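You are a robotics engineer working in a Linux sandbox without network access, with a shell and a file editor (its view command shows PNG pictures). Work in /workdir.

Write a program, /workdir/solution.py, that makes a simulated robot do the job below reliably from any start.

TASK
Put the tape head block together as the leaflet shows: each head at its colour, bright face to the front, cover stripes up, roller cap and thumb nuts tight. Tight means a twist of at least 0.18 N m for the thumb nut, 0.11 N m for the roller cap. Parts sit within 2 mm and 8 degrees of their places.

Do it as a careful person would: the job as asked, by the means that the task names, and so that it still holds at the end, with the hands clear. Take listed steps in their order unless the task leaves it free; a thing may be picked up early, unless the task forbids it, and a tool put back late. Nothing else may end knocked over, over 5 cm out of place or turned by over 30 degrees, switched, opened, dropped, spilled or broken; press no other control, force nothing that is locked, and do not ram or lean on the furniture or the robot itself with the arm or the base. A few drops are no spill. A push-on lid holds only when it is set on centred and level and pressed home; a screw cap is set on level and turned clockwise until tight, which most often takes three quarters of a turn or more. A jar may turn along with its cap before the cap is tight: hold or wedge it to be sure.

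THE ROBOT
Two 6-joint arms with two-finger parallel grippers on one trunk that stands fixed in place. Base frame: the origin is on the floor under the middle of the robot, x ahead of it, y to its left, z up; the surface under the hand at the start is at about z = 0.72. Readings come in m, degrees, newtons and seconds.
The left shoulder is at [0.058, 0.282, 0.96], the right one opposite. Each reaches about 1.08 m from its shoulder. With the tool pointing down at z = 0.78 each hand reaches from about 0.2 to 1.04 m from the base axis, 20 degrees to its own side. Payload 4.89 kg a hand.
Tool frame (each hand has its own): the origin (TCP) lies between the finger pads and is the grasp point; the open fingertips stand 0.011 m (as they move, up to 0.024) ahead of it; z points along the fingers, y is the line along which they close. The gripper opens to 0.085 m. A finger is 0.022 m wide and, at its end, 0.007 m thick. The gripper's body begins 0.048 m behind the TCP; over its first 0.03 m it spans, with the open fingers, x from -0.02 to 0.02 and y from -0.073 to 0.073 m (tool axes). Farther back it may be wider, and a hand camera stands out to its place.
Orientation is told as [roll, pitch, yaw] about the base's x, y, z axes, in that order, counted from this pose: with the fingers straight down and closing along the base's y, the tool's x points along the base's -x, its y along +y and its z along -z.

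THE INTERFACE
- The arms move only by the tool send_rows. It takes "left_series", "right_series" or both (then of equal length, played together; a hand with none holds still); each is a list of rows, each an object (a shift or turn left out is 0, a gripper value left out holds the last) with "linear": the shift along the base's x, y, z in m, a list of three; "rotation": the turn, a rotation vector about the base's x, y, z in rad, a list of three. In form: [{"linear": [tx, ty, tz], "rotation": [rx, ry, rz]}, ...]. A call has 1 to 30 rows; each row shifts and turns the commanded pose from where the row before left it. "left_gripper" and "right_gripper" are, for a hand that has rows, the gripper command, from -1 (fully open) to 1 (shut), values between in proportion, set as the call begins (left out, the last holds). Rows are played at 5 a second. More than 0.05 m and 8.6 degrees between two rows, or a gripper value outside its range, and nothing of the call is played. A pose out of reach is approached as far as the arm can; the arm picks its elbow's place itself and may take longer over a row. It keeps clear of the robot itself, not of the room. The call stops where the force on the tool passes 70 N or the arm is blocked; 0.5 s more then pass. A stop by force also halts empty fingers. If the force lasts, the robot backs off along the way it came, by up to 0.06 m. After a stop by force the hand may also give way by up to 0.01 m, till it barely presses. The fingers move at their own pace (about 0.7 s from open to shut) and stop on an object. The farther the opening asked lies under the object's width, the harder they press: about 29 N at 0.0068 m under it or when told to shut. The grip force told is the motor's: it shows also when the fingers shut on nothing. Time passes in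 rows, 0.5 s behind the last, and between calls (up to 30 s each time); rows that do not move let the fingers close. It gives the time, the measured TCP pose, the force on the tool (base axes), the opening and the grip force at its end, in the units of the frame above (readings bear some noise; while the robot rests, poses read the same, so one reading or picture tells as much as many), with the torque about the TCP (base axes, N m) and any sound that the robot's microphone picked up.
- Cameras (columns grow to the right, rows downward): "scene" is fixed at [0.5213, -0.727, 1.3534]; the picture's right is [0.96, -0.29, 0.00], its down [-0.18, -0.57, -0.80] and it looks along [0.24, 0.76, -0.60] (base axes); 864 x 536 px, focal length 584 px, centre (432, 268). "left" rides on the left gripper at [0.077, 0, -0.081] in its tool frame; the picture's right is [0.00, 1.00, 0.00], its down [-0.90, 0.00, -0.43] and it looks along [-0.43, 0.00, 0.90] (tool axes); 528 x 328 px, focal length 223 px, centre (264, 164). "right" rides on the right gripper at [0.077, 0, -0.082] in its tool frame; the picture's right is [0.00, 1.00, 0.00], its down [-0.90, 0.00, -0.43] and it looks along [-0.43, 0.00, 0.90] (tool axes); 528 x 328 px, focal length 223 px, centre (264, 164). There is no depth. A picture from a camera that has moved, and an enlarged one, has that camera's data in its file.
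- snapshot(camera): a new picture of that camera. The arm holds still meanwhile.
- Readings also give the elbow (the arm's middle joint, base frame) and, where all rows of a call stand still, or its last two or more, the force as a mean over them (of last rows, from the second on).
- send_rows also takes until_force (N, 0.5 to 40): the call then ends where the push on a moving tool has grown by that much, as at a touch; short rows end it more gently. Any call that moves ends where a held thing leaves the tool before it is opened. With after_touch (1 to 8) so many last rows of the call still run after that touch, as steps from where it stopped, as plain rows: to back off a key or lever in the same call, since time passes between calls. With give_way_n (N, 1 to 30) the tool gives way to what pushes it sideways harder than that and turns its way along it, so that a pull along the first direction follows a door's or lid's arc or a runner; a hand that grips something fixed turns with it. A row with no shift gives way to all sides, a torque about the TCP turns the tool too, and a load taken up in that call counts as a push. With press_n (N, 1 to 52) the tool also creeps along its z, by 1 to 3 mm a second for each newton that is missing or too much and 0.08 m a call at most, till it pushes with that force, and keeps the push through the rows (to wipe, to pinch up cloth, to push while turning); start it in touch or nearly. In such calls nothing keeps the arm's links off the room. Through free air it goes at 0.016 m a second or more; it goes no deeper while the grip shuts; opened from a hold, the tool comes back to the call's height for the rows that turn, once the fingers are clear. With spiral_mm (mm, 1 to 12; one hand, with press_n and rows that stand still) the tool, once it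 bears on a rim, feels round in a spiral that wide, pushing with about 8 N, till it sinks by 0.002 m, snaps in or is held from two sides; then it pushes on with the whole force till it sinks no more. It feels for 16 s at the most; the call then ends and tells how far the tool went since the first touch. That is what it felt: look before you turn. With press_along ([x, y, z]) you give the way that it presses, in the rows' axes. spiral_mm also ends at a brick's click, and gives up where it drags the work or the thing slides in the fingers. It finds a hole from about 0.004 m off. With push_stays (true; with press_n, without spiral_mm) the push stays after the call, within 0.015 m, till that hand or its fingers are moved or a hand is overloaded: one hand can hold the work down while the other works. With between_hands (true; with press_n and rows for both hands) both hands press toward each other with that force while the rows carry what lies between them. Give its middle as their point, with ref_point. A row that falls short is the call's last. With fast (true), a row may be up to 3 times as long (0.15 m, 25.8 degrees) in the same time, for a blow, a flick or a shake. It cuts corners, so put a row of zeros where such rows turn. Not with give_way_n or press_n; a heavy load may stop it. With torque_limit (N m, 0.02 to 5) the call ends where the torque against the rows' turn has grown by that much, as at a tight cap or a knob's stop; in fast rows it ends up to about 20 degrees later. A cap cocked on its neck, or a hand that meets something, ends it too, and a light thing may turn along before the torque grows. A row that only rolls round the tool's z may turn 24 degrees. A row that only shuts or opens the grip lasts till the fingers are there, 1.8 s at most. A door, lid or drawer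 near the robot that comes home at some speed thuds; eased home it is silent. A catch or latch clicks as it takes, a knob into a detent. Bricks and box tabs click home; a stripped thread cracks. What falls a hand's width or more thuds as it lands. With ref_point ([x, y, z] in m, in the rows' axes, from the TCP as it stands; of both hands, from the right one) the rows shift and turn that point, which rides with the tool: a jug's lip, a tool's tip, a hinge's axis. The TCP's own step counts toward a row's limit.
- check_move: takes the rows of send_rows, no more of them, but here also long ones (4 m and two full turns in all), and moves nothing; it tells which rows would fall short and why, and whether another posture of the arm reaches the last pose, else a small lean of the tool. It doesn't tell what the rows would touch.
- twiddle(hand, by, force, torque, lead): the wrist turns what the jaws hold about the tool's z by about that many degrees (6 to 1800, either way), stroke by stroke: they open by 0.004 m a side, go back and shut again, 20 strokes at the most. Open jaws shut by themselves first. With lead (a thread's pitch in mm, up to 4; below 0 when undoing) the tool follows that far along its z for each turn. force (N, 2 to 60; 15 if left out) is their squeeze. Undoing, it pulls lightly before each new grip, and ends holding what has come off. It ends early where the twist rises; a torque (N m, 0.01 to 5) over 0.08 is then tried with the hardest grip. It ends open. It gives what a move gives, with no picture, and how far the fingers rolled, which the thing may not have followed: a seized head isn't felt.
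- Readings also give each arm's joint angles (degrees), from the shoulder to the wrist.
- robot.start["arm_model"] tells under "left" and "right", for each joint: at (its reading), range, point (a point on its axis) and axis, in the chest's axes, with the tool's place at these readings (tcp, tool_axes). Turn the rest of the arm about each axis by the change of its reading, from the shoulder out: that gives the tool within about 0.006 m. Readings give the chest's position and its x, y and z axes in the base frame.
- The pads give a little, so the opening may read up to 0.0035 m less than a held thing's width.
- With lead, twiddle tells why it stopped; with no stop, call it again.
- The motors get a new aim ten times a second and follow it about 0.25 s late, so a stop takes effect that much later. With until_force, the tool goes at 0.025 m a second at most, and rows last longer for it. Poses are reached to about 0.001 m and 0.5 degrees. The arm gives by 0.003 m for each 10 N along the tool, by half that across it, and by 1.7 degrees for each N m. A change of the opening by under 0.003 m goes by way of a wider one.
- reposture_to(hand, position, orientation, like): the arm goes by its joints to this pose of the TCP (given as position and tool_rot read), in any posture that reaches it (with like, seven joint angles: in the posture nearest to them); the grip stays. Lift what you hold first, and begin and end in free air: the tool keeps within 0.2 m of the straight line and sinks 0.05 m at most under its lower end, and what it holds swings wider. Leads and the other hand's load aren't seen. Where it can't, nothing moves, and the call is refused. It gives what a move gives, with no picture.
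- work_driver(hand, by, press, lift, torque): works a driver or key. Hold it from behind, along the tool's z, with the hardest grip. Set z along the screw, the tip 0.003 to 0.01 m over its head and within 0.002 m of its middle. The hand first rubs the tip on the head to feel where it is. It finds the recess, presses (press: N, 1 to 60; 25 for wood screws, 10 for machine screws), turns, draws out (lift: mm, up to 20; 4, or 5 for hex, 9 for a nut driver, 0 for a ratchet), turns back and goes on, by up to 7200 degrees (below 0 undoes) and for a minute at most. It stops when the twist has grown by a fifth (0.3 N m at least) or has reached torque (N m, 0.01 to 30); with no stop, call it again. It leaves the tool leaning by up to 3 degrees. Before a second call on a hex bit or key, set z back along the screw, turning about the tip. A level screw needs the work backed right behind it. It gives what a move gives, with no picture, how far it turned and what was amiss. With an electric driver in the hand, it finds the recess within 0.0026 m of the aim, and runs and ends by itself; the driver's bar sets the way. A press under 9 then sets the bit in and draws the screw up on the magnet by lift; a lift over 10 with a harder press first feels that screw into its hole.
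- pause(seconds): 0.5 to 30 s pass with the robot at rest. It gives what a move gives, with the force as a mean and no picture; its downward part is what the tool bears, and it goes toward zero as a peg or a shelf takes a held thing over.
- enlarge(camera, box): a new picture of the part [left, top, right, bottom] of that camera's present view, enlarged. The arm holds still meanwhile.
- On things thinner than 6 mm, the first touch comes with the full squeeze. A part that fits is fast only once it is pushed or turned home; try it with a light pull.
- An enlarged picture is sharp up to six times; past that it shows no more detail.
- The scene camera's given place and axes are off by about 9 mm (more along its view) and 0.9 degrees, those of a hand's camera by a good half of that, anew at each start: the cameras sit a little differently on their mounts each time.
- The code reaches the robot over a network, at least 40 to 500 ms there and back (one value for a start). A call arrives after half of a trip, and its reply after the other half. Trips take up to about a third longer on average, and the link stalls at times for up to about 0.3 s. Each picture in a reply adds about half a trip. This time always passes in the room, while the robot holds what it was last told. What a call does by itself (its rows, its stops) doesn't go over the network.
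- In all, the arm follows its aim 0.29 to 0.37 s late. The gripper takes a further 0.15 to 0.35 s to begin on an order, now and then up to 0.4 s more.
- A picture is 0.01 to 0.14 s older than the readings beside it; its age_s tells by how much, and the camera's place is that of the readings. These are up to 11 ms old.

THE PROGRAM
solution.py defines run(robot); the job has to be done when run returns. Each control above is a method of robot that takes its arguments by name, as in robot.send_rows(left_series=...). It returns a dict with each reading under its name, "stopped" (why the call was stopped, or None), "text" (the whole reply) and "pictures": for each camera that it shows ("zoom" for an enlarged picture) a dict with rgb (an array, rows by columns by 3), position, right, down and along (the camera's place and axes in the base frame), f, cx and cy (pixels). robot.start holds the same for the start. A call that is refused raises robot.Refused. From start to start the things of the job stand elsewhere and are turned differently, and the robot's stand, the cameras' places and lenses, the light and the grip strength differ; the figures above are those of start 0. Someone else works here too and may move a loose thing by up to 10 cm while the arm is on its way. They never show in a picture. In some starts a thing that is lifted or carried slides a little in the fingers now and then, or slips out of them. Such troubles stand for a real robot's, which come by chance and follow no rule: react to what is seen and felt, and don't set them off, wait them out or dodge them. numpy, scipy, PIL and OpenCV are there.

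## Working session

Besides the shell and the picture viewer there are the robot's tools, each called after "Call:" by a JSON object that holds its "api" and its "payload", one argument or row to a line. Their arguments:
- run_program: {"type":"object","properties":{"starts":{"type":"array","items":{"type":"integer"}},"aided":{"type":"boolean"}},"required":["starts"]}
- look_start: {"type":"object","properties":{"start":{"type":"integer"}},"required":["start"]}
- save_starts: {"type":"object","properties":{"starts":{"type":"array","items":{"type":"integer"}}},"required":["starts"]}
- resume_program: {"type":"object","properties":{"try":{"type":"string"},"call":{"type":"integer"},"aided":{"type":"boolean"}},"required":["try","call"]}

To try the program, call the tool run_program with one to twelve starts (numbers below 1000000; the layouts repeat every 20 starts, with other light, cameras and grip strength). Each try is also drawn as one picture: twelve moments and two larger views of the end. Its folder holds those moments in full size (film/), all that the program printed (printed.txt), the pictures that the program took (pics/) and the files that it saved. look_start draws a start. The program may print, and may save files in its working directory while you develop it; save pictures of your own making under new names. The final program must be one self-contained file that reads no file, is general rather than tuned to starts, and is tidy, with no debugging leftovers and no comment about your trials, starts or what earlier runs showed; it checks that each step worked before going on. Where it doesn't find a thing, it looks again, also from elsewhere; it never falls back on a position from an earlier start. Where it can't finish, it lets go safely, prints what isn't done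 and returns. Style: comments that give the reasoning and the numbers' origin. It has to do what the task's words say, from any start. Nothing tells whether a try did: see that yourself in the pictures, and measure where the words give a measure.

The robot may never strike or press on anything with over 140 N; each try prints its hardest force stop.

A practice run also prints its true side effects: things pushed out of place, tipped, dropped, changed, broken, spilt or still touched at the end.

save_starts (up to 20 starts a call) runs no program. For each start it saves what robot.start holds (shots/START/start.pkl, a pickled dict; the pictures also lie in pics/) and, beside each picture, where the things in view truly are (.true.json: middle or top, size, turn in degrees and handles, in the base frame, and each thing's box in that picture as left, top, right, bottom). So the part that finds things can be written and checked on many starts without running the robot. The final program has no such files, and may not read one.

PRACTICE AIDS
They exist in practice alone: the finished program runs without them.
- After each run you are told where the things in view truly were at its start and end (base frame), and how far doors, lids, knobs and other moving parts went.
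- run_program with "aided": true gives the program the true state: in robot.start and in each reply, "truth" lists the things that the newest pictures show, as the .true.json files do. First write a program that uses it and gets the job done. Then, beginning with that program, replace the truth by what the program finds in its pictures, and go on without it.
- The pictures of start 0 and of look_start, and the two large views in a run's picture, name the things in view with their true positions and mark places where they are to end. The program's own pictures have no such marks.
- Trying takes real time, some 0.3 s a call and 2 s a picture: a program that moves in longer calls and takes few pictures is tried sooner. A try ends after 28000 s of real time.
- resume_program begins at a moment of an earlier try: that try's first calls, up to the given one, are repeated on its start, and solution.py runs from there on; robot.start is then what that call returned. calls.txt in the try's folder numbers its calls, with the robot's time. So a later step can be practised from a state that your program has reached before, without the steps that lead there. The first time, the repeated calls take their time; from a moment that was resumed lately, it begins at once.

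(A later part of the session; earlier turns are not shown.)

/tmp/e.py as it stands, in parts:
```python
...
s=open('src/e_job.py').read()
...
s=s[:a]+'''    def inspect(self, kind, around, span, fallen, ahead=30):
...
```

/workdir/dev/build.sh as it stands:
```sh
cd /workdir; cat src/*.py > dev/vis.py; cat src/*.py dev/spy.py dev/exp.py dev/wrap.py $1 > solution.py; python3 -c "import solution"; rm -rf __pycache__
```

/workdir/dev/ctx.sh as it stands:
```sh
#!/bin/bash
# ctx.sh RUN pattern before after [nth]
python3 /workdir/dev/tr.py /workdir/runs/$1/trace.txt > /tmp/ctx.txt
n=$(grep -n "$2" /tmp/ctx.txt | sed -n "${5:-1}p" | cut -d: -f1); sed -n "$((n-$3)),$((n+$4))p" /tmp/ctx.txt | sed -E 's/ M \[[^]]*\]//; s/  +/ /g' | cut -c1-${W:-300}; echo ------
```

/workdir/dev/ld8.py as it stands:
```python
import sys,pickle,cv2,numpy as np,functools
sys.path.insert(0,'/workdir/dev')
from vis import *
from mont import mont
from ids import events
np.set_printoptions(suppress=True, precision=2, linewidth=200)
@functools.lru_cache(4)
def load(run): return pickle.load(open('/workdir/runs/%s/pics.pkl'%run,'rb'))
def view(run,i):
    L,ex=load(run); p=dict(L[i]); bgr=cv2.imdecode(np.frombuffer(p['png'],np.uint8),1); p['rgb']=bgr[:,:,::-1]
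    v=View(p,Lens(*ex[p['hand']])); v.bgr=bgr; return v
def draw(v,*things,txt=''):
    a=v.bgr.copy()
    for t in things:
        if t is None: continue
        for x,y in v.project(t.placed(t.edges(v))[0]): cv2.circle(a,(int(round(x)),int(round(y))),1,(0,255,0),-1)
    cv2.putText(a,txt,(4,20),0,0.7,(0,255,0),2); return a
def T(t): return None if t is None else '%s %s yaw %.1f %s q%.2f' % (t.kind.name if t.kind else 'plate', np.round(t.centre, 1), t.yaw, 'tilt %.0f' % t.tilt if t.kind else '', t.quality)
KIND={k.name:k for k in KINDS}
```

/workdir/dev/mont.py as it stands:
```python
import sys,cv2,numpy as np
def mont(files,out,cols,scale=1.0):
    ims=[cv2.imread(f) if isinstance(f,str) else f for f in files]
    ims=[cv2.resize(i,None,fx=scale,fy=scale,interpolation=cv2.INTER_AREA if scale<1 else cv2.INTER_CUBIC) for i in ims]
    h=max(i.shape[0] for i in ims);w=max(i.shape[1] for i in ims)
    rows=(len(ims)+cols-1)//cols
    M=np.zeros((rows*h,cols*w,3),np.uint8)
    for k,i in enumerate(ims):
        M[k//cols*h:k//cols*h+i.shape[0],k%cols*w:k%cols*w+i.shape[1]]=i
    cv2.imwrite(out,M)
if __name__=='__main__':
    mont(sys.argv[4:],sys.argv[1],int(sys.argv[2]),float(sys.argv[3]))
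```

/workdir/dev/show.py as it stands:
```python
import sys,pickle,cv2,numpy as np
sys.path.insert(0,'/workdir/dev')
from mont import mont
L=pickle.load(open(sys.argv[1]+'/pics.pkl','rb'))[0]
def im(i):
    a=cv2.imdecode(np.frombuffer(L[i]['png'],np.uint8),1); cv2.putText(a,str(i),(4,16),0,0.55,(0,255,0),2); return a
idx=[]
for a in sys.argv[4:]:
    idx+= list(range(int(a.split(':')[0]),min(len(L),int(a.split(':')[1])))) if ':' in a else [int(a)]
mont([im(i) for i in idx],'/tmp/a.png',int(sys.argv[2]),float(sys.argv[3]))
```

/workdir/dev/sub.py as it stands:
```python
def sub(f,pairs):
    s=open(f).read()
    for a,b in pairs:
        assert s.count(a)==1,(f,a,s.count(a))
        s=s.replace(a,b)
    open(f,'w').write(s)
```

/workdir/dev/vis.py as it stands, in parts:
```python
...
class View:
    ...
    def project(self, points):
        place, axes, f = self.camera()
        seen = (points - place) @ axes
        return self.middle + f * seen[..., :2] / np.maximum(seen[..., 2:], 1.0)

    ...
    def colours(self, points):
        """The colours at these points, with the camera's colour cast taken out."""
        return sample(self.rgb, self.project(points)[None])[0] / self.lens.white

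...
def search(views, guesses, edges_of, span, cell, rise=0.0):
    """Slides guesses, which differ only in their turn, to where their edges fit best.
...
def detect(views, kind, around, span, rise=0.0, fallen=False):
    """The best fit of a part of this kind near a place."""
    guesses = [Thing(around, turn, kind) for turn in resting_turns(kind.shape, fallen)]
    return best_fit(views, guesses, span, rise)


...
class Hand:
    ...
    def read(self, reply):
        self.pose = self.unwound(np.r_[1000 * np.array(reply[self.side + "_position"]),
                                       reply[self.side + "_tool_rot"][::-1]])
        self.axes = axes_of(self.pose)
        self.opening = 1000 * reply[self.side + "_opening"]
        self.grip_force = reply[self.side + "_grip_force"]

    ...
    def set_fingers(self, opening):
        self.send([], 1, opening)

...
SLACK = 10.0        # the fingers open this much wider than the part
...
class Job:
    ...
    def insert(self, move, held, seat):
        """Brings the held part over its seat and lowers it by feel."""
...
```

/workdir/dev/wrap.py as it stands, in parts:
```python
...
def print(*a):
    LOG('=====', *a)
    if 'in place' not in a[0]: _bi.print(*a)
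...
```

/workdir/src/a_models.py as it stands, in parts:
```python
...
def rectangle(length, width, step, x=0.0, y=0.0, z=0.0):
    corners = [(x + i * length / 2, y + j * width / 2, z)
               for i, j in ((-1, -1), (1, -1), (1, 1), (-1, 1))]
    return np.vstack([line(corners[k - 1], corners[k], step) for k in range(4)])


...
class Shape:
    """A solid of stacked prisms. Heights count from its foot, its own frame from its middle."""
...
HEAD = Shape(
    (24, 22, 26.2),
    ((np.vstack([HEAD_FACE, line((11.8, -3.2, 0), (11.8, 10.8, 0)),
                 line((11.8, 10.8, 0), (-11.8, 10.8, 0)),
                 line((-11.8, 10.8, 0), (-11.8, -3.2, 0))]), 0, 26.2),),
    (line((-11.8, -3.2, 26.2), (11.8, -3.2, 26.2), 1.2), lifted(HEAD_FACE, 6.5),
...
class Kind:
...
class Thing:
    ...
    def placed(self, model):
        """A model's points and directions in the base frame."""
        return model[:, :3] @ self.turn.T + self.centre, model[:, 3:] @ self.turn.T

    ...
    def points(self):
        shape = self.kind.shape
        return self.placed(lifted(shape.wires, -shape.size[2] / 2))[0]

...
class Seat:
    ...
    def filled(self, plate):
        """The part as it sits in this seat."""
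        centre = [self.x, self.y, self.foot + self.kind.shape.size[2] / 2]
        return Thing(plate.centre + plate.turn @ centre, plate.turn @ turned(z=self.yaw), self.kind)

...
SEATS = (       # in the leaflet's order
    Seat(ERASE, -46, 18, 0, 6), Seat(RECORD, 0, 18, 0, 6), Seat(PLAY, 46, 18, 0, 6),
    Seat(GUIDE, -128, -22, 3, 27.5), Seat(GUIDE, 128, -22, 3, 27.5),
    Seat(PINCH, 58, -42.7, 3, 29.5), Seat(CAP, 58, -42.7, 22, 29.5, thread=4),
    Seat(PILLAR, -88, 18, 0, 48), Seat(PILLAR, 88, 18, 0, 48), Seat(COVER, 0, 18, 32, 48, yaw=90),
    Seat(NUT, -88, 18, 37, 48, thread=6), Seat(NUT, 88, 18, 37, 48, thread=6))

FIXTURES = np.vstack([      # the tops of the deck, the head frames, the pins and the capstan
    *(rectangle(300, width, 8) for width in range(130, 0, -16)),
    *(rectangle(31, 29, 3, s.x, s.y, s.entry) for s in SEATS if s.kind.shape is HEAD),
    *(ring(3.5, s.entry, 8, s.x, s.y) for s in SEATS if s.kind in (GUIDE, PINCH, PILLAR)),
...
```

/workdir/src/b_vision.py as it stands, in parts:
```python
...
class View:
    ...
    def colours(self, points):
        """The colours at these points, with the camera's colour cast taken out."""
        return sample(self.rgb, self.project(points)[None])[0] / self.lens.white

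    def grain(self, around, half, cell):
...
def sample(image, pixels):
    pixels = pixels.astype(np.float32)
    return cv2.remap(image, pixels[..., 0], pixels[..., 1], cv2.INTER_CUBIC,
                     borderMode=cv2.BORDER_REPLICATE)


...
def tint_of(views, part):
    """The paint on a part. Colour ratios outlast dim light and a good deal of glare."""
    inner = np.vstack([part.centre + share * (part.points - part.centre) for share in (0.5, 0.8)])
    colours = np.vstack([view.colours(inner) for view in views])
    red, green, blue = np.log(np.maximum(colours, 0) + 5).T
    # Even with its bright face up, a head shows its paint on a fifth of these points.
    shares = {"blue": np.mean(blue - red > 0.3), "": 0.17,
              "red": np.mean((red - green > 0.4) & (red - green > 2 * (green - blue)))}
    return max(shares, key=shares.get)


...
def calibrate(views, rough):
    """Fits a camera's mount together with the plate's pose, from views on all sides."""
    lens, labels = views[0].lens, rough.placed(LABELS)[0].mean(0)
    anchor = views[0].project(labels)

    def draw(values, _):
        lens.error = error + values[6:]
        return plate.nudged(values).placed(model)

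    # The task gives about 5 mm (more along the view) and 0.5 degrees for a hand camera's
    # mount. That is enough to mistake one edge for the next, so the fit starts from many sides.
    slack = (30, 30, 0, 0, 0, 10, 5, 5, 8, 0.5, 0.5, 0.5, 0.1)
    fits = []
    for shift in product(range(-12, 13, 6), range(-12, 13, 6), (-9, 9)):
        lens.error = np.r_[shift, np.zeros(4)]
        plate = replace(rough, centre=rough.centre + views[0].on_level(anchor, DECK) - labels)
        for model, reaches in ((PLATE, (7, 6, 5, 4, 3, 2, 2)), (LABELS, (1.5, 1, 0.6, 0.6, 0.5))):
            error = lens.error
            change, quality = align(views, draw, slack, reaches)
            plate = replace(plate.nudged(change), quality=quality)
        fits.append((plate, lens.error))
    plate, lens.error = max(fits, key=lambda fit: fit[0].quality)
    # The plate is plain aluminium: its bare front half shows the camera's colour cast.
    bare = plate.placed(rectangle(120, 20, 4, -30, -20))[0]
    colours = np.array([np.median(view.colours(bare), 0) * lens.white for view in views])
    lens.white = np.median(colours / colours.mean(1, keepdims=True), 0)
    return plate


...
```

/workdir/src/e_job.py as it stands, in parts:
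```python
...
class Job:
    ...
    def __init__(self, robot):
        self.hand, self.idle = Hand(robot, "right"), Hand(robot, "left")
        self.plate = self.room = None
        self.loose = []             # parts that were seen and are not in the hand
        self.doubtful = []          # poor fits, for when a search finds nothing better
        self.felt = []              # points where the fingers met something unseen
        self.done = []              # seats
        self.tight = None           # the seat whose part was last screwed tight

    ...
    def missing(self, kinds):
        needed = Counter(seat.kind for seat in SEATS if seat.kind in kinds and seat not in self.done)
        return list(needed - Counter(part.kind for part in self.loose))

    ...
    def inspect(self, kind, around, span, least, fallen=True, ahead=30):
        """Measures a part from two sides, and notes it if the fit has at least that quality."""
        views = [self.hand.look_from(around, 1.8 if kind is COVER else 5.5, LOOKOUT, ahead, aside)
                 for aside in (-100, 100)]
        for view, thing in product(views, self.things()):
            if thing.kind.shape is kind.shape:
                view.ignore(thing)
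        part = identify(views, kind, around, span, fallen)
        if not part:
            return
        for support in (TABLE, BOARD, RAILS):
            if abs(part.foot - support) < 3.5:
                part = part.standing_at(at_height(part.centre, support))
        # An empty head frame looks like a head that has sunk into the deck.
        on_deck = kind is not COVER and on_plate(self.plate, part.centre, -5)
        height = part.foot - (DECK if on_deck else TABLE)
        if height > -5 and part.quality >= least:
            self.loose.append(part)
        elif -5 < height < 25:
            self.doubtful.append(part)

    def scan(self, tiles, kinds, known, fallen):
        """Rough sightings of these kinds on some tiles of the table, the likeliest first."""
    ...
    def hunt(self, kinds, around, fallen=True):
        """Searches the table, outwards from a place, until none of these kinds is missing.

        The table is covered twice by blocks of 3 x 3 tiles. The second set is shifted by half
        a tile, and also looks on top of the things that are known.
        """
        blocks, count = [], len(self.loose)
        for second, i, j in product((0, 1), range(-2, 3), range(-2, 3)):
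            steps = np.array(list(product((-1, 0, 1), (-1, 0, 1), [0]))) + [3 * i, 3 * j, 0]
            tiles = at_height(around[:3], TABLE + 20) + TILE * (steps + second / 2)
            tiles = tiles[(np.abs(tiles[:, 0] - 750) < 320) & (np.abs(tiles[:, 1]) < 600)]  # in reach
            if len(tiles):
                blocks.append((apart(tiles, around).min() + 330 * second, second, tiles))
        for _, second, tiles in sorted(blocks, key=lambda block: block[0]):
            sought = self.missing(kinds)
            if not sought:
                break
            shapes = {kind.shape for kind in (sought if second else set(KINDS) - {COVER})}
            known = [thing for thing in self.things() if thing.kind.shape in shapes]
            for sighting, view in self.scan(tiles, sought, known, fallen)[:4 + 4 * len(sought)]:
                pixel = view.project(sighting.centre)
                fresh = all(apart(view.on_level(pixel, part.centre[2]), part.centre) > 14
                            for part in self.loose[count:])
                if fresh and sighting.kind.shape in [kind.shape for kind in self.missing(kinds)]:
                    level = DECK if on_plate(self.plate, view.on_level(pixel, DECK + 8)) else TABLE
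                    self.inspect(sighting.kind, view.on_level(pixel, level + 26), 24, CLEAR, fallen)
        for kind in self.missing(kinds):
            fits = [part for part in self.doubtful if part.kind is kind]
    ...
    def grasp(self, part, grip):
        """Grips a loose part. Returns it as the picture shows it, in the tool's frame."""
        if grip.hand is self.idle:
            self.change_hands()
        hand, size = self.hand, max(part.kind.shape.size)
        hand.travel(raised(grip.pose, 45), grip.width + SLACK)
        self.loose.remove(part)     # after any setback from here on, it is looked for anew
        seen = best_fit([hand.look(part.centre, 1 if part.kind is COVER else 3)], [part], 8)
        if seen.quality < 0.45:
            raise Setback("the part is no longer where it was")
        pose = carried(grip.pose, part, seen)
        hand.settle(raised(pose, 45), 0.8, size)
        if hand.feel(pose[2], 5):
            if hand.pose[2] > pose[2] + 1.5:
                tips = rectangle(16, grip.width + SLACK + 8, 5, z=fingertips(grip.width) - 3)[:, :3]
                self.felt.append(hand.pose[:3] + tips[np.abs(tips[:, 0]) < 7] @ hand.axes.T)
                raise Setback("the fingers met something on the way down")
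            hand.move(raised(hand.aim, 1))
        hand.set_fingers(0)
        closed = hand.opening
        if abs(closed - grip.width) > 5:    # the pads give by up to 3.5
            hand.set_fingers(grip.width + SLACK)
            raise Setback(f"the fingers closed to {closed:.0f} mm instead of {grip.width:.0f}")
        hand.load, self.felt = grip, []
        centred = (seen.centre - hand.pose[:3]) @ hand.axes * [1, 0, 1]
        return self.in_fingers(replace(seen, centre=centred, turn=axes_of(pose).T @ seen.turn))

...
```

```bash
cd /workdir && sed -n 255,293p runs/012_start207/trace.txt | sed -E 's/ M \[[^]]*\]//; s/  +/ /g' | cut -c1-170; grep -n "scan" runs/012_start207/trace.txt | grep "4[89].,-[0-9]" | cut -c1-200;  grep -n "identify" runs/012_start207/trace.txt | grep "at \[4" | cut -c1-200
```

```text
#206 L 16r [ -24.7 -95.4 -240.6] {'left_gripper': 0.2} -> [822.5 177.8 788.4] [-81.4, 0.3, 0.0] F [0.21, 0.24, -0.1] w 34.1/0 t 425.7 cpu 1.6 {"left joints allow a turn a
#207 PIC 111 left [176.0, 124.0, 352.0, 234.0] 
 > near [-0.19 -0.23 0. ] yaw 0.1 q0.82
#208 L 1r [ 0. 0. -44.] {'until_force': 5} -> [822.9 177.7 743.9] [-81.4, 0.3, 0.0] F [0.5, 0.1, 0.0] w 34.1/0 t 428.6 {"left joints allow a turn about the tool's z of": 
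 > feel 5 False -0.5
#209 L 1r [0 0 0] {'left_gripper': 1.0} -> [822.9 177.7 743.9] [-81.4, 0.3, 0.0] F [0.07, -0.1, -0.01] w 23.9/20 t 430.0 {"left joints allow a turn about the tool's z of"
#210 PIC 112 left [176.0, 166.0, 352.0, 275.0] 
 > in_fingers [ 0.02 -0.22 10.8 ] q0.71
#211 L 1r [ 0. 0. 12.] {'until_force': 10} -> [822.2 177.8 756. ] [-81.4, 0.3, 0.0] F [-0.2, 0.1, -1.1] w 23.9/20 t 431.6 {"left joints allow a turn about the tool's z of
 > feel 10 False 0.1
#212 L 16r [-332.3 -208.1 37. ] -> [489.9 -30.7 794.8] [-21.3, 0.3, 0.1] F [0.2, 0.06, -0.9] w 23.9/20 t 435.6 {"left joints allow a turn about the tool's z of": [180.0, 
#213 L 2r [ 0. 0. -62.4] {'until_force': 3} -> [491.1 -30.6 744.1] [-21.4, 0.2, 0.1] F [1.1, 0.7, 0.4] w 23.9/20 t 438.8 STOP stopped in row 2 (left hand): the force on t
 > feel 3 True 11.7
#214 L 1r [0 0 0] {'left_gripper': 0.2} -> [491.2 -30.5 743.4] [-21.4, 0.2, 0.1] F [-0.17, -0.05, 0.3] w 34.1/0 t 440.2 {"left joints allow a turn about the tool's z of":
#215 L 11r [ 28.9 -99.4 285.9] -> [ 519.3 -129.4 1029.3] [-0.3, -0.1, 0.0] F [-0.32, -0.12, 0.66] w 34.1/0 t 443.2 {"left joints allow a turn about the tool's z of": [210
#216 PIC 113 left [277.0, 60.0, 373.0, 119.0] 
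#217 L 9r [ 0. 200. 0.] -> [ 519.8 70.6 1029.4] [-0.3, -0.1, 0.0] F [-0.34, 0.29, -0.13] w 34.1/0 t 446.1 {"left joints allow a turn about the tool's z of": [190.0, -150.
#218 PIC 114 left [154.0, 60.0, 250.0, 120.0] 
 > identify record head at [490. -30. 733.] -> record head [490.7 -30.4 732.5] yaw 68.9 tilt 180 q0.77
#219 L 11r [ -41.6 -95.7 -238. ] {'left_gripper': 0.2} -> [478.5 -24.9 789.5] [-21.1, -35.2, 0.2] F [0.05, -0.24, -0.05] w 34.1/0 t 450.2 cpu 0.8 {"left joints allow a tu
#220 PIC 115 left [175.0, 97.0, 351.0, 206.0] 
 > near [-0.06 -0.11 0. ] yaw 1.5 q0.84
#221 L 1r [ 0. 0. -42.5] {'until_force': 5} -> [478.5 -24.3 747. ] [-21.1, -35.1, 0.2] F [-0.1, -1.3, 1.1] w 34.1/0 t 453.0 {"left joints allow a turn about the tool's z 
 > feel 5 False -0.0
#222 L 1r [0 0 0] {'left_gripper': 1.0} -> [478.6 -25.3 747.4] [-21.0, -35.2, 0.2] F [0.11, 0.13, 0.29] w 24.0/19 t 454.4 {"left joints allow a turn about the tool's z of
#223 PIC 116 left [176.0, 160.0, 352.0, 269.0] 
 > in_fingers [-2.22 -0.09 19.07] q0.68
#224 L 1r [ 0. 0. 12.] {'until_force': 10} -> [478.7 -24.3 759.8] [-21.1, -35.1, 0.2] F [0.2, 0.3, -0.7] w 24.0/19 t 456.0 {"left joints allow a turn about the tool's z o
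 > feel 10 False 0.4
#225 L 18r [25.3 -9.8 32.4] -> [503.2 -35.4 792.4] [-21.3, 54.7, -0.5] F [0.28, -0.24, -0.99] w 24.0/20 t 460.4 {"left joints allow a turn about the tool's z of": [180.0,
#226 L 2r [ 0. 0. -60.4] {'until_force': 3} -> [503.3 -34.2 747.1] [-21.3, 54.5, -0.4] F [-0.4, 0.7, 0.6] w 24.0/20 t 463.4 STOP stopped in row 2 (left hand): the force o
 > feel 3 True 15.1
#227 L 1r [0 0 0] {'left_gripper': 0.2} -> [503.7 -34.3 747.2] [-20.7, 55.0, 0.3] F [0.15, 0.18, -0.09] w 33.9/0 t 465.4 {"left joints allow a turn about the tool's z of"
#228 L 14r [ 17.4 -96.2 282.9] -> [ 520.4 -130. 1031.4] [0.0, 0.2, 0.0] F [0.43, -0.2, 0.21] w 33.9/0 t 469.0 {"left joints allow a turn about the tool's z of": [210.0, -
#229 PIC 117 left [277.0, 61.0, 373.0, 120.0] 
#230 L 9r [ 0. 200. 0.] -> [ 520.4 69.1 1032.1] [0.0, 0.3, 0.3] F [-0.29, 0.95, -0.05] w 33.9/0 t 471.9 {"left joints allow a turn about the tool's z of": [200.0, -150.0]
#231 PIC 118 left [154.0, 61.0, 250.0, 120.0] 
 > identify record head at [491. -30. 731.] -> erase head [490.7 -29.5 730.1] yaw 69.1 tilt 90 q0.70
#232 L 11r [265.6 -96.1 0. ] -> [ 785.9 -25.7 1031.8] [0.0, -4.0, 0.4] F [0.36, -0.28, 0.54] w 33.9/0 t 486.8 cpu 11.7 {"left joints allow a turn about the tool's z of": 
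273:  > identify record head at [490. -30. 733.] -> record head [490.7 -30.4 732.5] yaw 68.9 tilt 180 q0.77
292:  > identify record head at [491. -30. 731.] -> erase head [490.7 -29.5 730.1] yaw 69.1 tilt 90 q0.70
```

```bash
cd /workdir && python3 dev/show.py 012_start207 3 0.8 113 114 116 117 118 88
```

```text
Traceback (most recent call last):
  File "/workdir/dev/show.py", line 4, in <module>
    L=pickle.load(open(sys.argv[1]+'/pics.pkl','rb'))[0]
                  ~~~~^^^^^^^^^^^^^^^^^^^^^^^^^^^^^^
FileNotFoundError: [Errno 2] No such file or directory: '012_start207/pics.pkl'
```

View /tmp/a.png

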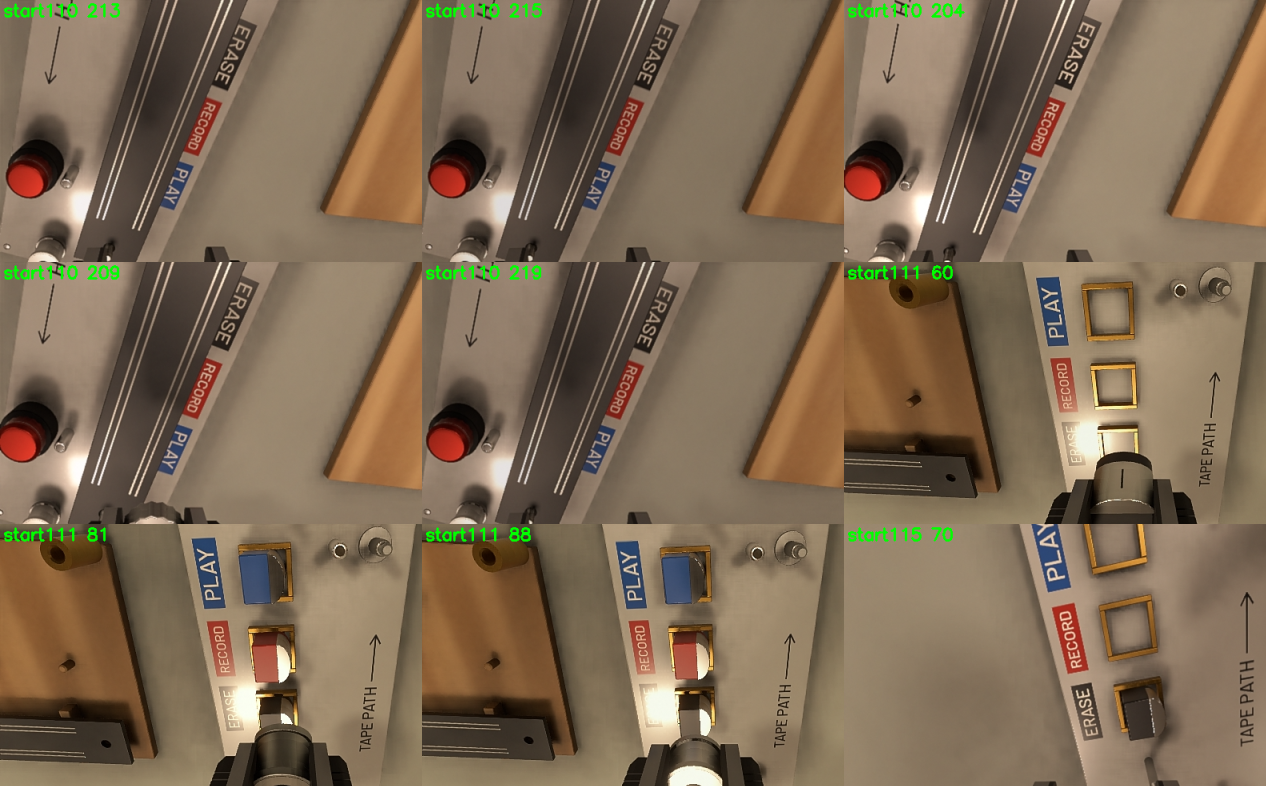

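```bash
cd /workdir && python3 dev/show.py runs/012_start207 3 0.8 113 114 116 117 118 88
```

```text
(no output)
```

View /tmp/a.png

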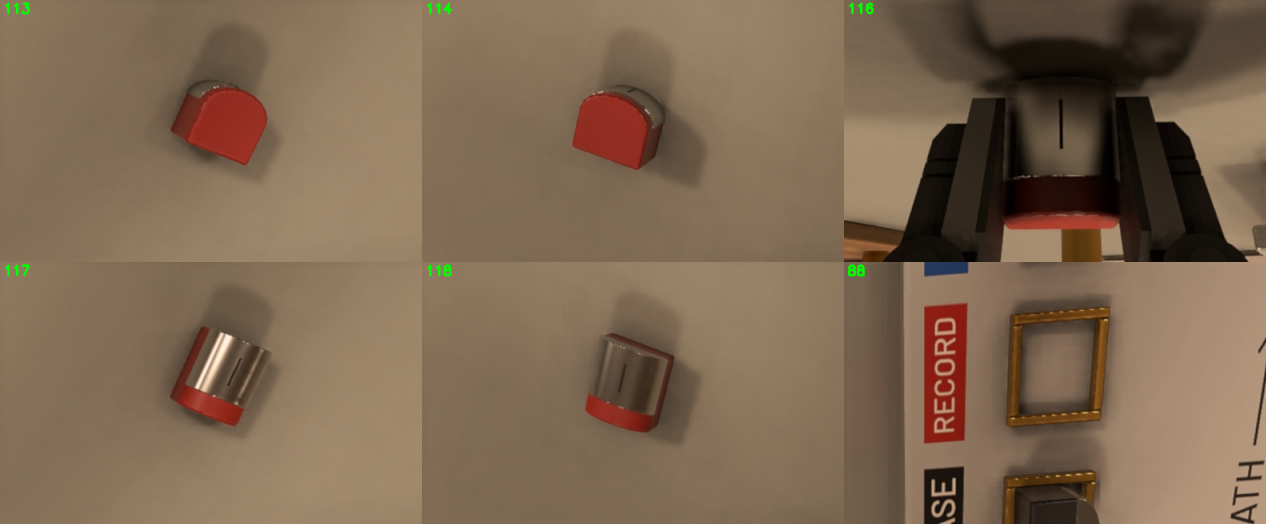

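```bash
cd /workdir && cat dev/ids.py; cat > dev/t_tint.py <<'E'
import sys,re,glob,os; sys.path.insert(0,'/workdir/dev')
from ld8 import *
from multiprocessing import Pool
def shares(c):
    red,green,blue=np.log(np.maximum(c,0)+5).T
    return np.mean((red-green>0.4)&(red-green>2*(green-blue))),np.mean(blue-red>0.3)
def dense(v,part):
    m=np.zeros(v.mask.shape,np.uint8); cv2.fillConvexPoly(m,cv2.convexHull(v.project(part.centre+0.9*(part.points-part.centre)).astype(np.int32)),1)
    return v.rgb[m>0]/v.lens.white
def one(run):
    L=open(f'/workdir/runs/{run}/trace.txt').read().split('\n'); out=[]
    for l in L:
        m=re.search(r'PIC (\d+)',l)
        if m: i=int(m[1])
        m=re.search(r'identify .* -> (.*?) \[(.*?)\] yaw (\S+) tilt (\d+) q(\S+)',l)
        if m and float(m[5])>0.6 and m[1]!='head cover':
            k=KIND[m[1]]; c=np.array(m[2].split(),float); vs=[view(run,i-1),view(run,i)]
            p=detect(vs,k,c,4,4,int(m[4])>20)
            inner=np.vstack([p.centre+s*(p.points-p.centre) for s in (0.5,0.8)])
            out.append((run,i,k.name,p.centre,p.tilt,p.quality,shares(np.vstack([v.colours(inner) for v in vs])),shares(np.vstack([dense(v,p) for v in vs]))))
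    return out
if __name__=='__main__':
    runs=[os.path.basename(r) for r in sorted(glob.glob('/workdir/runs/01[12]_*')+glob.glob('/workdir/runs/008_*'))]
    with Pool(2) as P: R=sum(P.map(one,runs,1),[])
    pickle.dump(R,open('/tmp/tint.pkl','wb'))
E
export OMP_NUM_THREADS=1 OPENBLAS_NUM_THREADS=1; time python3 dev/t_tint.py; cat > /tmp/t.py <<'E'
import pickle,numpy as np
R=pickle.load(open('/tmp/tint.pkl','rb'))
for k in sorted({r[2] for r in R}):
    X=[r for r in R if r[2]==k]; print(k,len(X))
    for j,n in enumerate(('red','blue')):
        own=(k,n) in(('record head','red'),('roller cap','red'),('playback head','blue'))
        X.sort(key=lambda r:r[7][j]*(1 if own else -1))
        print('  ',n,' | '.join('%s#%d t%.0f %.2f>%.2f'%(r[0][1:3]+'_'+r[0][9:],r[1],r[4],r[6][j],r[7][j]) for r in X[:4]))
E
python3 /tmp/t.py
```

```text
"""lists identify events of runs: run, pics, kind, around, result"""
import re,glob,sys
def events(pat):
    out=[]
    for f in sorted(glob.glob('/workdir/runs/%s/trace.txt'%pat)):
        pics=[]; plate=None
        for l in open(f):
            m=re.match(r'#\d+ PIC (\d+)',l)
            if m: pics.append(int(m[1]))
            m=re.match(r'  > (calibrate|measure_plate) plate \[(.*?)\] yaw (\S+)',l)
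            if m: plate=([float(x) for x in m[2].split()],float(m[3]))
            m=re.match(r'  > identify (.*?) at \[(.*?)\] -> (.*)',l)
            if m: out.append((f.split('/')[-2],pics[-2:],m[1],[float(x) for x in m[2].split()],m[3],plate))
    return out
if __name__=='__main__':
    for e in events(sys.argv[1]):
        if e[4]!='None' and (len(sys.argv)<3 or sys.argv[2] in e[2]): print(*e[:2],e[4])
erase head 97
   red 12_207#118 t90 0.15>0.23 | 12_207#149 t90 0.17>0.17 | 12_207#202 t90 0.18>0.14 | 11_111#63 t0 0.00>0.00
   blue 12_207#202 t90 0.00>0.00 | 12_207#118 t90 0.00>0.00 | 12_207#149 t90 0.00>0.00 | 11_111#63 t0 0.00>0.00
guide roller 127
   red 11_114#262 t0 0.00>0.00 | 08_1#57 t0 0.00>0.00 | 08_1#61 t0 0.00>0.00 | 08_1#91 t0 0.00>0.00
   blue 11_105#149 t0 0.10>0.08 | 11_114#262 t0 0.00>0.00 | 08_1#57 t0 0.00>0.00 | 08_1#61 t0 0.00>0.00
pinch roller 57
   red 11_105#162 t0 0.03>0.01 | 11_114#71 t0 0.01>0.00 | 08_16#126 t0 0.01>0.00 | 11_100#56 t0 0.01>0.00
   blue 11_105#162 t0 0.00>0.00 | 11_114#71 t0 0.00>0.00 | 08_16#126 t0 0.00>0.00 | 11_100#56 t0 0.00>0.00
playback head 61
   red 08_1#65 t0 0.00>0.00 | 08_1#85 t0 0.00>0.00 | 08_16#134 t0 0.00>0.00 | 08_16#154 t0 0.00>0.00
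   blue 11_108#167 t0 0.28>0.25 | 11_118#67 t0 0.44>0.48 | 12_208#103 t0 0.50>0.49 | 11_114#75 t0 0.51>0.50
record head 67
   red 11_104#57 t0 0.59>0.54 | 12_207#59 t0 0.59>0.54 | 11_102#53 t0 0.58>0.54 | 12_210#81 t0 0.59>0.54
   blue 11_104#57 t0 0.00>0.00 | 12_207#59 t0 0.00>0.00 | 11_102#53 t0 0.00>0.00 | 12_210#81 t0 0.00>0.00
roller cap 59
   red 08_16#19 t0 0.97>0.91 | 11_102#21 t0 0.97>0.92 | 11_100#23 t0 0.97>0.92 | 12_208#32 t0 0.98>0.92
   blue 08_16#19 t0 0.00>0.00 | 11_102#21 t0 0.00>0.00 | 11_100#23 t0 0.00>0.00 | 12_208#32 t0 0.00>0.00
spacer pillar 129
   red 08_16#238 t90 0.00>0.00 | 08_16#220 t90 0.00>0.00 | 08_16#252 t90 0.00>0.00 | 08_3#190 t0 0.00>0.00
   blue 11_102#23 t0 0.14>0.12 | 08_16#292 t0 0.01>0.01 | 12_212#135 t0 0.00>0.00 | 08_16#238 t90 0.00>0.00
thumb nut 130
   red 12_210#176 t0 0.02>0.00 | 08_16#21 t0 0.01>0.00 | 12_214#28 t0 0.00>0.00 | 08_16#25 t0 0.00>0.00
   blue 12_210#176 t0 0.00>0.00 | 08_16#21 t0 0.00>0.00 | 12_214#28 t0 0.00>0.00 | 08_16#25 t0 0.00>0.00
real	1m10.640s
user	2m15.469s
sys	0m1.060s
```

```bash
cd /workdir && cat > /tmp/t.py <<'E'
import sys; sys.path.insert(0,'/workdir/dev')
from t_tint import *
R=pickle.load(open('/tmp/tint.pkl','rb'))
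for r in R:
    if (r[2]!='playback head' and r[6][1]>0.005) or (r[2]=='playback head' and r[6][1]<0.5):
        vs=[view(r[0],r[1]-1),view(r[0],r[1])]; p=detect(vs,KIND[r[2]],r[3],4,4,r[4]>20)
        inner=np.vstack([p.centre+s*(p.points-p.centre) for s in (0.5,0.8)]); c=np.vstack([v.colours(inner) for v in vs]); w=vs[0].lens.white
        red,green,blue=np.log(np.maximum(c,0)+5).T; b=blue-red>0.3
        print(r[:3],w,b.mean().round(2),np.percentile((c*w)[b,0],[5,25,50,75,95]).round(),np.percentile(c[b,0],[5,95]).round())
E
python3 /tmp/t.py
```

```text
('008_start16', 292, 'spacer pillar') [1.23 0.98 0.8 ] 0.01 [255. 255. 255. 255. 255.] [208. 208.]
('011_start102', 23, 'spacer pillar') [1.23 0.98 0.78] 0.14 [254. 255. 255. 255. 255.] [206. 207.]
('011_start105', 149, 'guide roller') [1.17 1.   0.84] 0.1 [254. 255. 255. 255. 255.] [217. 218.]
('011_start108', 167, 'playback head') [1. 1. 1.] 0.28 [39. 40. 41. 42. 48.] [39. 48.]
('011_start118', 67, 'playback head') [1.13 1.01 0.86] 0.44 [36. 37. 45. 71. 74.] [32. 65.]
('012_start208', 103, 'playback head') [1.14 1.01 0.85] 0.5 [ 40.  41.  58.  82. 120.] [ 35. 105.]
```

```bash
cd /workdir && cat > /tmp/p.py <<'E'
import sys; sys.path.insert(0,'dev')
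from sub import sub
sub('src/a_models.py',[
('''FIXTURES = np.vstack([      # the tops''','''FRAME = Kind("head frame", Shape((31, 29, 6), ((rectangle(31, 29, 3), 0, 6),), (), bare=0))
FRAMES = [replace(seat, kind=FRAME) for seat in SEATS if seat.kind.shape is HEAD]
FIXTURES = np.vstack([      # the tops'''),
('''s.x, s.y, s.entry) for s in SEATS if s.kind.shape is HEAD),''','''s.x, s.y, s.entry) for s in FRAMES),'''),
])
sub('src/b_vision.py',[
('''        """The colours at these points, with the camera's colour cast taken out."""
        return sample(self.rgb, self.project(points)[None])[0] / self.lens.white
''','''        """The colours at these points without the camera's cast, which clipped glare lacks."""
        raw = sample(self.rgb, self.project(points)[None])[0]
        return np.where(raw.min(1, keepdims=True) > 210, raw, raw / self.lens.white)
'''),
('''    # Even with its bright face up, a head shows its paint on a fifth of these points.
    shares = {"blue": np.mean(blue - red > 0.3), "": 0.17,
''','''    # Even with its bright face up, a head shows its paint on a seventh of these points.
    shares = {"": 0.08 if part.kind.shape is HEAD else 0.2, "blue": np.mean(blue - red > 0.3),
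'''),
('''    bare = plate.placed(rectangle(120, 20, 4, -30, -20))[0]
    colours = np.array([np.median(view.colours(bare), 0) * lens.white for view in views])
''','''    bare, lens.white = plate.placed(rectangle(120, 20, 4, -30, -20))[0], np.ones(3)
    colours = np.array([np.median(view.colours(bare), 0) for view in views])
'''),
])
sub('src/e_job.py',[
('''        self.felt = []              # points where the fingers met something unseen
''','''        self.vain = []              # fits in whose place the hand found no part
        self.felt = []              # points where the fingers met something unseen
'''),
('''        if not part:
            return
        for support''','''        if not part or not self.missing([part.kind]):
            return
        for support'''),
('''        if height > -5 and part.quality >= least:
''','''        tried = any(np.linalg.norm(part.centre - other.centre) < 4 for other in self.vain)
        if height > -5 and part.quality >= least and not tried:
'''),
('''        a tile, and also looks on top of the things that are known.
''','''        a tile, and also looks on top of the head frames and the things that are known.
'''),
('''            for sighting, view in self.scan(''','''            known += [frame.filled(self.plate) for frame in FRAMES if not second]
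            for sighting, view in self.scan('''),
('''        if seen.quality < 0.45:
''','''        if seen.quality < 0.45:
            self.vain.append(part)
'''),
('''            hand.set_fingers(grip.width + SLACK)
            raise''','''            hand.set_fingers(grip.width + SLACK)
            self.vain += [part] * (closed < 3)
            raise'''),
])
E
python3 /tmp/p.py && sh dev/build.sh && bash dev/ctx.sh 012_start213 "=====.*met something" 8 22; bash dev/ctx.sh 011_start105 "=====.*stays" 14 14
```

```text
 > holds True spacer pillar d[ 0.32 -0.33 -0.46] q0.92
===== spacer pillar: in place
#317 R 15r [ -24.1 -436.8 -83.2] {'right_gripper': 0.388} -> [ 786.5 -398.5 791.1] [-14.9, 0.0, 0.0] F [0.04, -0.02, -0.29] w 25.8/0 t 649.4 
#318 PIC 130 right [179.0, 123.0, 355.0, 232.0]
 > near [0.31 0.17 0. ] yaw -2.0 q1.00
#319 R 3r [-0.7 2. 5.7] -> [ 785.5 -395.6 796.8] [-17.0, 0.0, 0.0] F [-0.12, -0.26, -0.1] w 25.8/0 t 650.9 
#320 R 1r [ 0. 0. -45.] {'until_force': 5} -> [ 786.2 -393.6 753.8] [-17.0, 0.0, 0.0] F [0.6, 1.0, 1.0] w 25.8/0 t 653.7 STOP stopped in row 1 (right hand): touch 
 > feel 5 True 2.0
===== spacer pillar: the fingers met something on the way down
#321 R 14r [ 63.9 264.1 276.2] -> [ 849.2 -131.4 1031.7] [-0.4, -2.9, 0.0] F [-0.16, 0.37, 0.74] w 25.8/0 t 657.2 
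#322 PIC 131 right [294.0, 22.0, 390.0, 81.0]
#323 R 8r [-40.9 170.2 0. ] -> [ 808.6 40.7 1030.3] [-0.2, -10.5, 0.1] F [-0.17, 0.43, 0.27] w 25.8/0 t 659.7 
#324 PIC 132 right [169.0, 27.0, 265.0, 87.0]
 > identify spacer pillar at [779. -23. 764.] -> None
#325 R 14r [ -43. -434.4 0. ] -> [ 765.7 -394.1 1029.6] [0.0, 0.0, 0.1] F [-0.08, -0.55, -0.12] w 25.8/0 t 665.4 cpu 2.0 
#326 R 1r [0 0 0] {'right_gripper': -1.0} -> [ 765.7 -394.1 1029.6] [0.0, 0.0, 0.1] F [-0.07, -0.04, 0.01] w 84.9/0 t 667.7 
#327 PIC 133 right [93.0, 15.0, 236.0, 104.0]
#328 PIC 134 right [193.0, 15.0, 335.0, 104.0] cpu 0.9
#329 PIC 135 right [292.0, 15.0, 435.0, 104.0] cpu 0.7
#330 PIC 136 right [104.0, 77.0, 246.0, 166.0] cpu 0.9
#331 PIC 137 right [193.0, 77.0, 335.0, 166.0] cpu 0.6
#332 PIC 138 right [281.0, 77.0, 424.0, 166.0] cpu 1.6
#333 PIC 139 right [112.0, 127.0, 255.0, 216.0] cpu 0.8
#334 PIC 140 right [193.0, 127.0, 335.0, 216.0]
#335 PIC 141 right [273.0, 127.0, 415.0, 216.0] cpu 1.4
 > scan spacer pillar 786,-396 q1.00 | spacer pillar 810,-624 q0.49 | spacer pillar 833,-348 q0.42 | spacer pillar 845,-356 q0.42
#336 R 7r [ 46.9 -102.7 0. ] -> [ 813.8 -497.3 1031. ] [0.0, 0.0, 0.1] F [0.34, -0.3, 0.35] w 84.9/0 t 679.6 cpu 1.0 
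#337 PIC 142 right [280.0, 60.0, 376.0, 120.0]
#338 R 9r [ 0. 200. 0.] -> [ 812.4 -294.7 1031.6] [0.0, 0.0, 0.1] F [0.14, 0.71, -0.05] w 84.9/0 t 682.3 
#339 PIC 143 right [151.0, 61.0, 247.0, 121.0]
 > identify spacer pillar at [ 783. -396. 746.] -> spacer pillar [ 785.9 -396.3 735.9] yaw 0.0 tilt 0 q1.00
------
 > feel 10 False -1.1
#324 R 11r [ 155.8 -111.7 122.6] -> [795.9 -80.8 882.5] [0.1, 0.0, -0.1] F [0.12, -0.34, -0.38] w 30.8/23 t 548.0 
#325 PIC 159 right [149.0, 9.0, 443.0, 191.0]
 > measure_plate plate [ 766.5 -112.2 748. ] yaw 10.5 q1.00
#326 R 14r [ 36.4 -62.6 -30. ] -> [ 830.9 -143.2 850.1] [75.0, 0.1, 0.2] F [0.06, 0.09, -0.37] w 30.8/23 t 552.1 
#327 PIC 160 right [176.0, 158.0, 352.0, 267.0]
 > in_fingers [-1.12 -0.15 18.7 ] q0.76
#328 R 3r [ -0.4 -1. -39.8] -> [ 829.4 -145.3 810.6] [75.0, 0.1, 0.2] F [0.21, -0.17, -1.1] w 30.8/22 t 554.0 
#329 R 3r [ 1.4 0.6 -0.4] -> [ 831.6 -144.7 810.4] [75.0, -0.2, -0.3] F [0.14, 0.31, -0.39] w 30.8/22 t 555.6 
#330 R 3r [-0.8 0. -0.2] -> [ 830.3 -143.7 810.1] [75.0, 0.1, 0.2] F [-0.4, -0.38, -0.26] w 30.8/22 t 557.1 
#331 R 3r [ 0.5 -1. 0.1] -> [ 830.6 -144.9 810. ] [75.0, 0.1, 0.2] F [0.39, -0.1, -0.09] w 30.8/23 t 558.7 
#332 R 1r [ 0. 0. -34.3] {'until_force': 4} -> [ 831.4 -144.8 781.7] [75.0, 0.0, 0.2] F [-0.5, -0.2, 1.6] w 30.8/23 t 561.1 STOP stopped in row 1 (right hand): touch 
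 > feel 4 True 6.0
#333 R 5r [0 0 0] {'press_n': 10, 'press_along': [0, 0, -1], 'spiral_mm': 3} -> [ 830.9 -144.9 781.9] [74.5, -0.4, -0.5] F [-1.94, -0.66, 7.43] w 30.8/24 t 567.1 STOP stopped in row 5 (right hand): it sank and bears again, or is held from two sides; the commanded pose is now the measured one ['the r
===== pinch roller: the part stays 3 mm above its seat
#334 R 12r [-190.9 174.9 14. ] -> [639.2 29.5 795.8] [30.0, -0.3, -0.2] F [0.29, 0.03, -0.5] w 30.8/23 t 570.7 
#335 R 2r [ 0. 0. -61.9] {'until_force': 3} -> [638.7 29.3 750.9] [30.0, -0.3, -0.2] F [0.3, -0.9, -0.5] w 30.8/22 t 573.7 STOP stopped in row 2 (right hand): touch 
 > feel 3 True 17.0
#336 R 1r [0 0 0] {'right_gripper': 0.012} -> [638.7 29.3 750.8] [30.0, -0.3, -0.3] F [0.19, 0.04, -0.1] w 42.3/0 t 575.2 
#337 R 11r [ 31.3 -99.3 279.1] -> [ 674.1 -68.3 1028.6] [0.1, 0.1, 0.0] F [-0.27, -0.22, 0.11] w 42.3/0 t 578.4 
#338 PIC 161 right [276.0, 58.0, 372.0, 117.0]
#339 R 9r [ 0. 200. 0.] -> [ 670.8 131.2 1031.3] [0.1, 0.1, 0.1] F [-0.28, 0.42, 0.46] w 42.3/0 t 581.5 
#340 PIC 162 right [154.0, 59.0, 250.0, 119.0]
 > identify pinch roller at [640. 30. 729.] -> pinch roller [639.8 29.8 729.5] yaw 0.1 tilt 0 q0.76
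#341 R 10r [ -30.2 -100.2 -239.1] {'right_gripper': 0.012} -> [640.6 28.4 789.4] [30.0, 0.1, 0.2] F [0.57, 0.46, -0.55] w 42.3/0 t 586.9 cpu 2.1 
#342 PIC 163 right [178.0, 121.0, 354.0, 230.0]
 > near [-0.46 -0.15 0. ] yaw -0.0 q0.92
#343 R 3r [-1. 1.3 1.5] -> [639.9 30.2 791.5] [30.0, 0.1, 0.2] F [-0.14, 0.14, 0.0] w 42.3/0 t 588.8 
#344 R 2r [ 0. 0. -45.6] {'until_force': 5} -> [639.6 31.5 746.8] [30.0, 0.1, 0.2] F [0.0, -0.1, 0.4] w 42.3/0 t 591.6 
------
```

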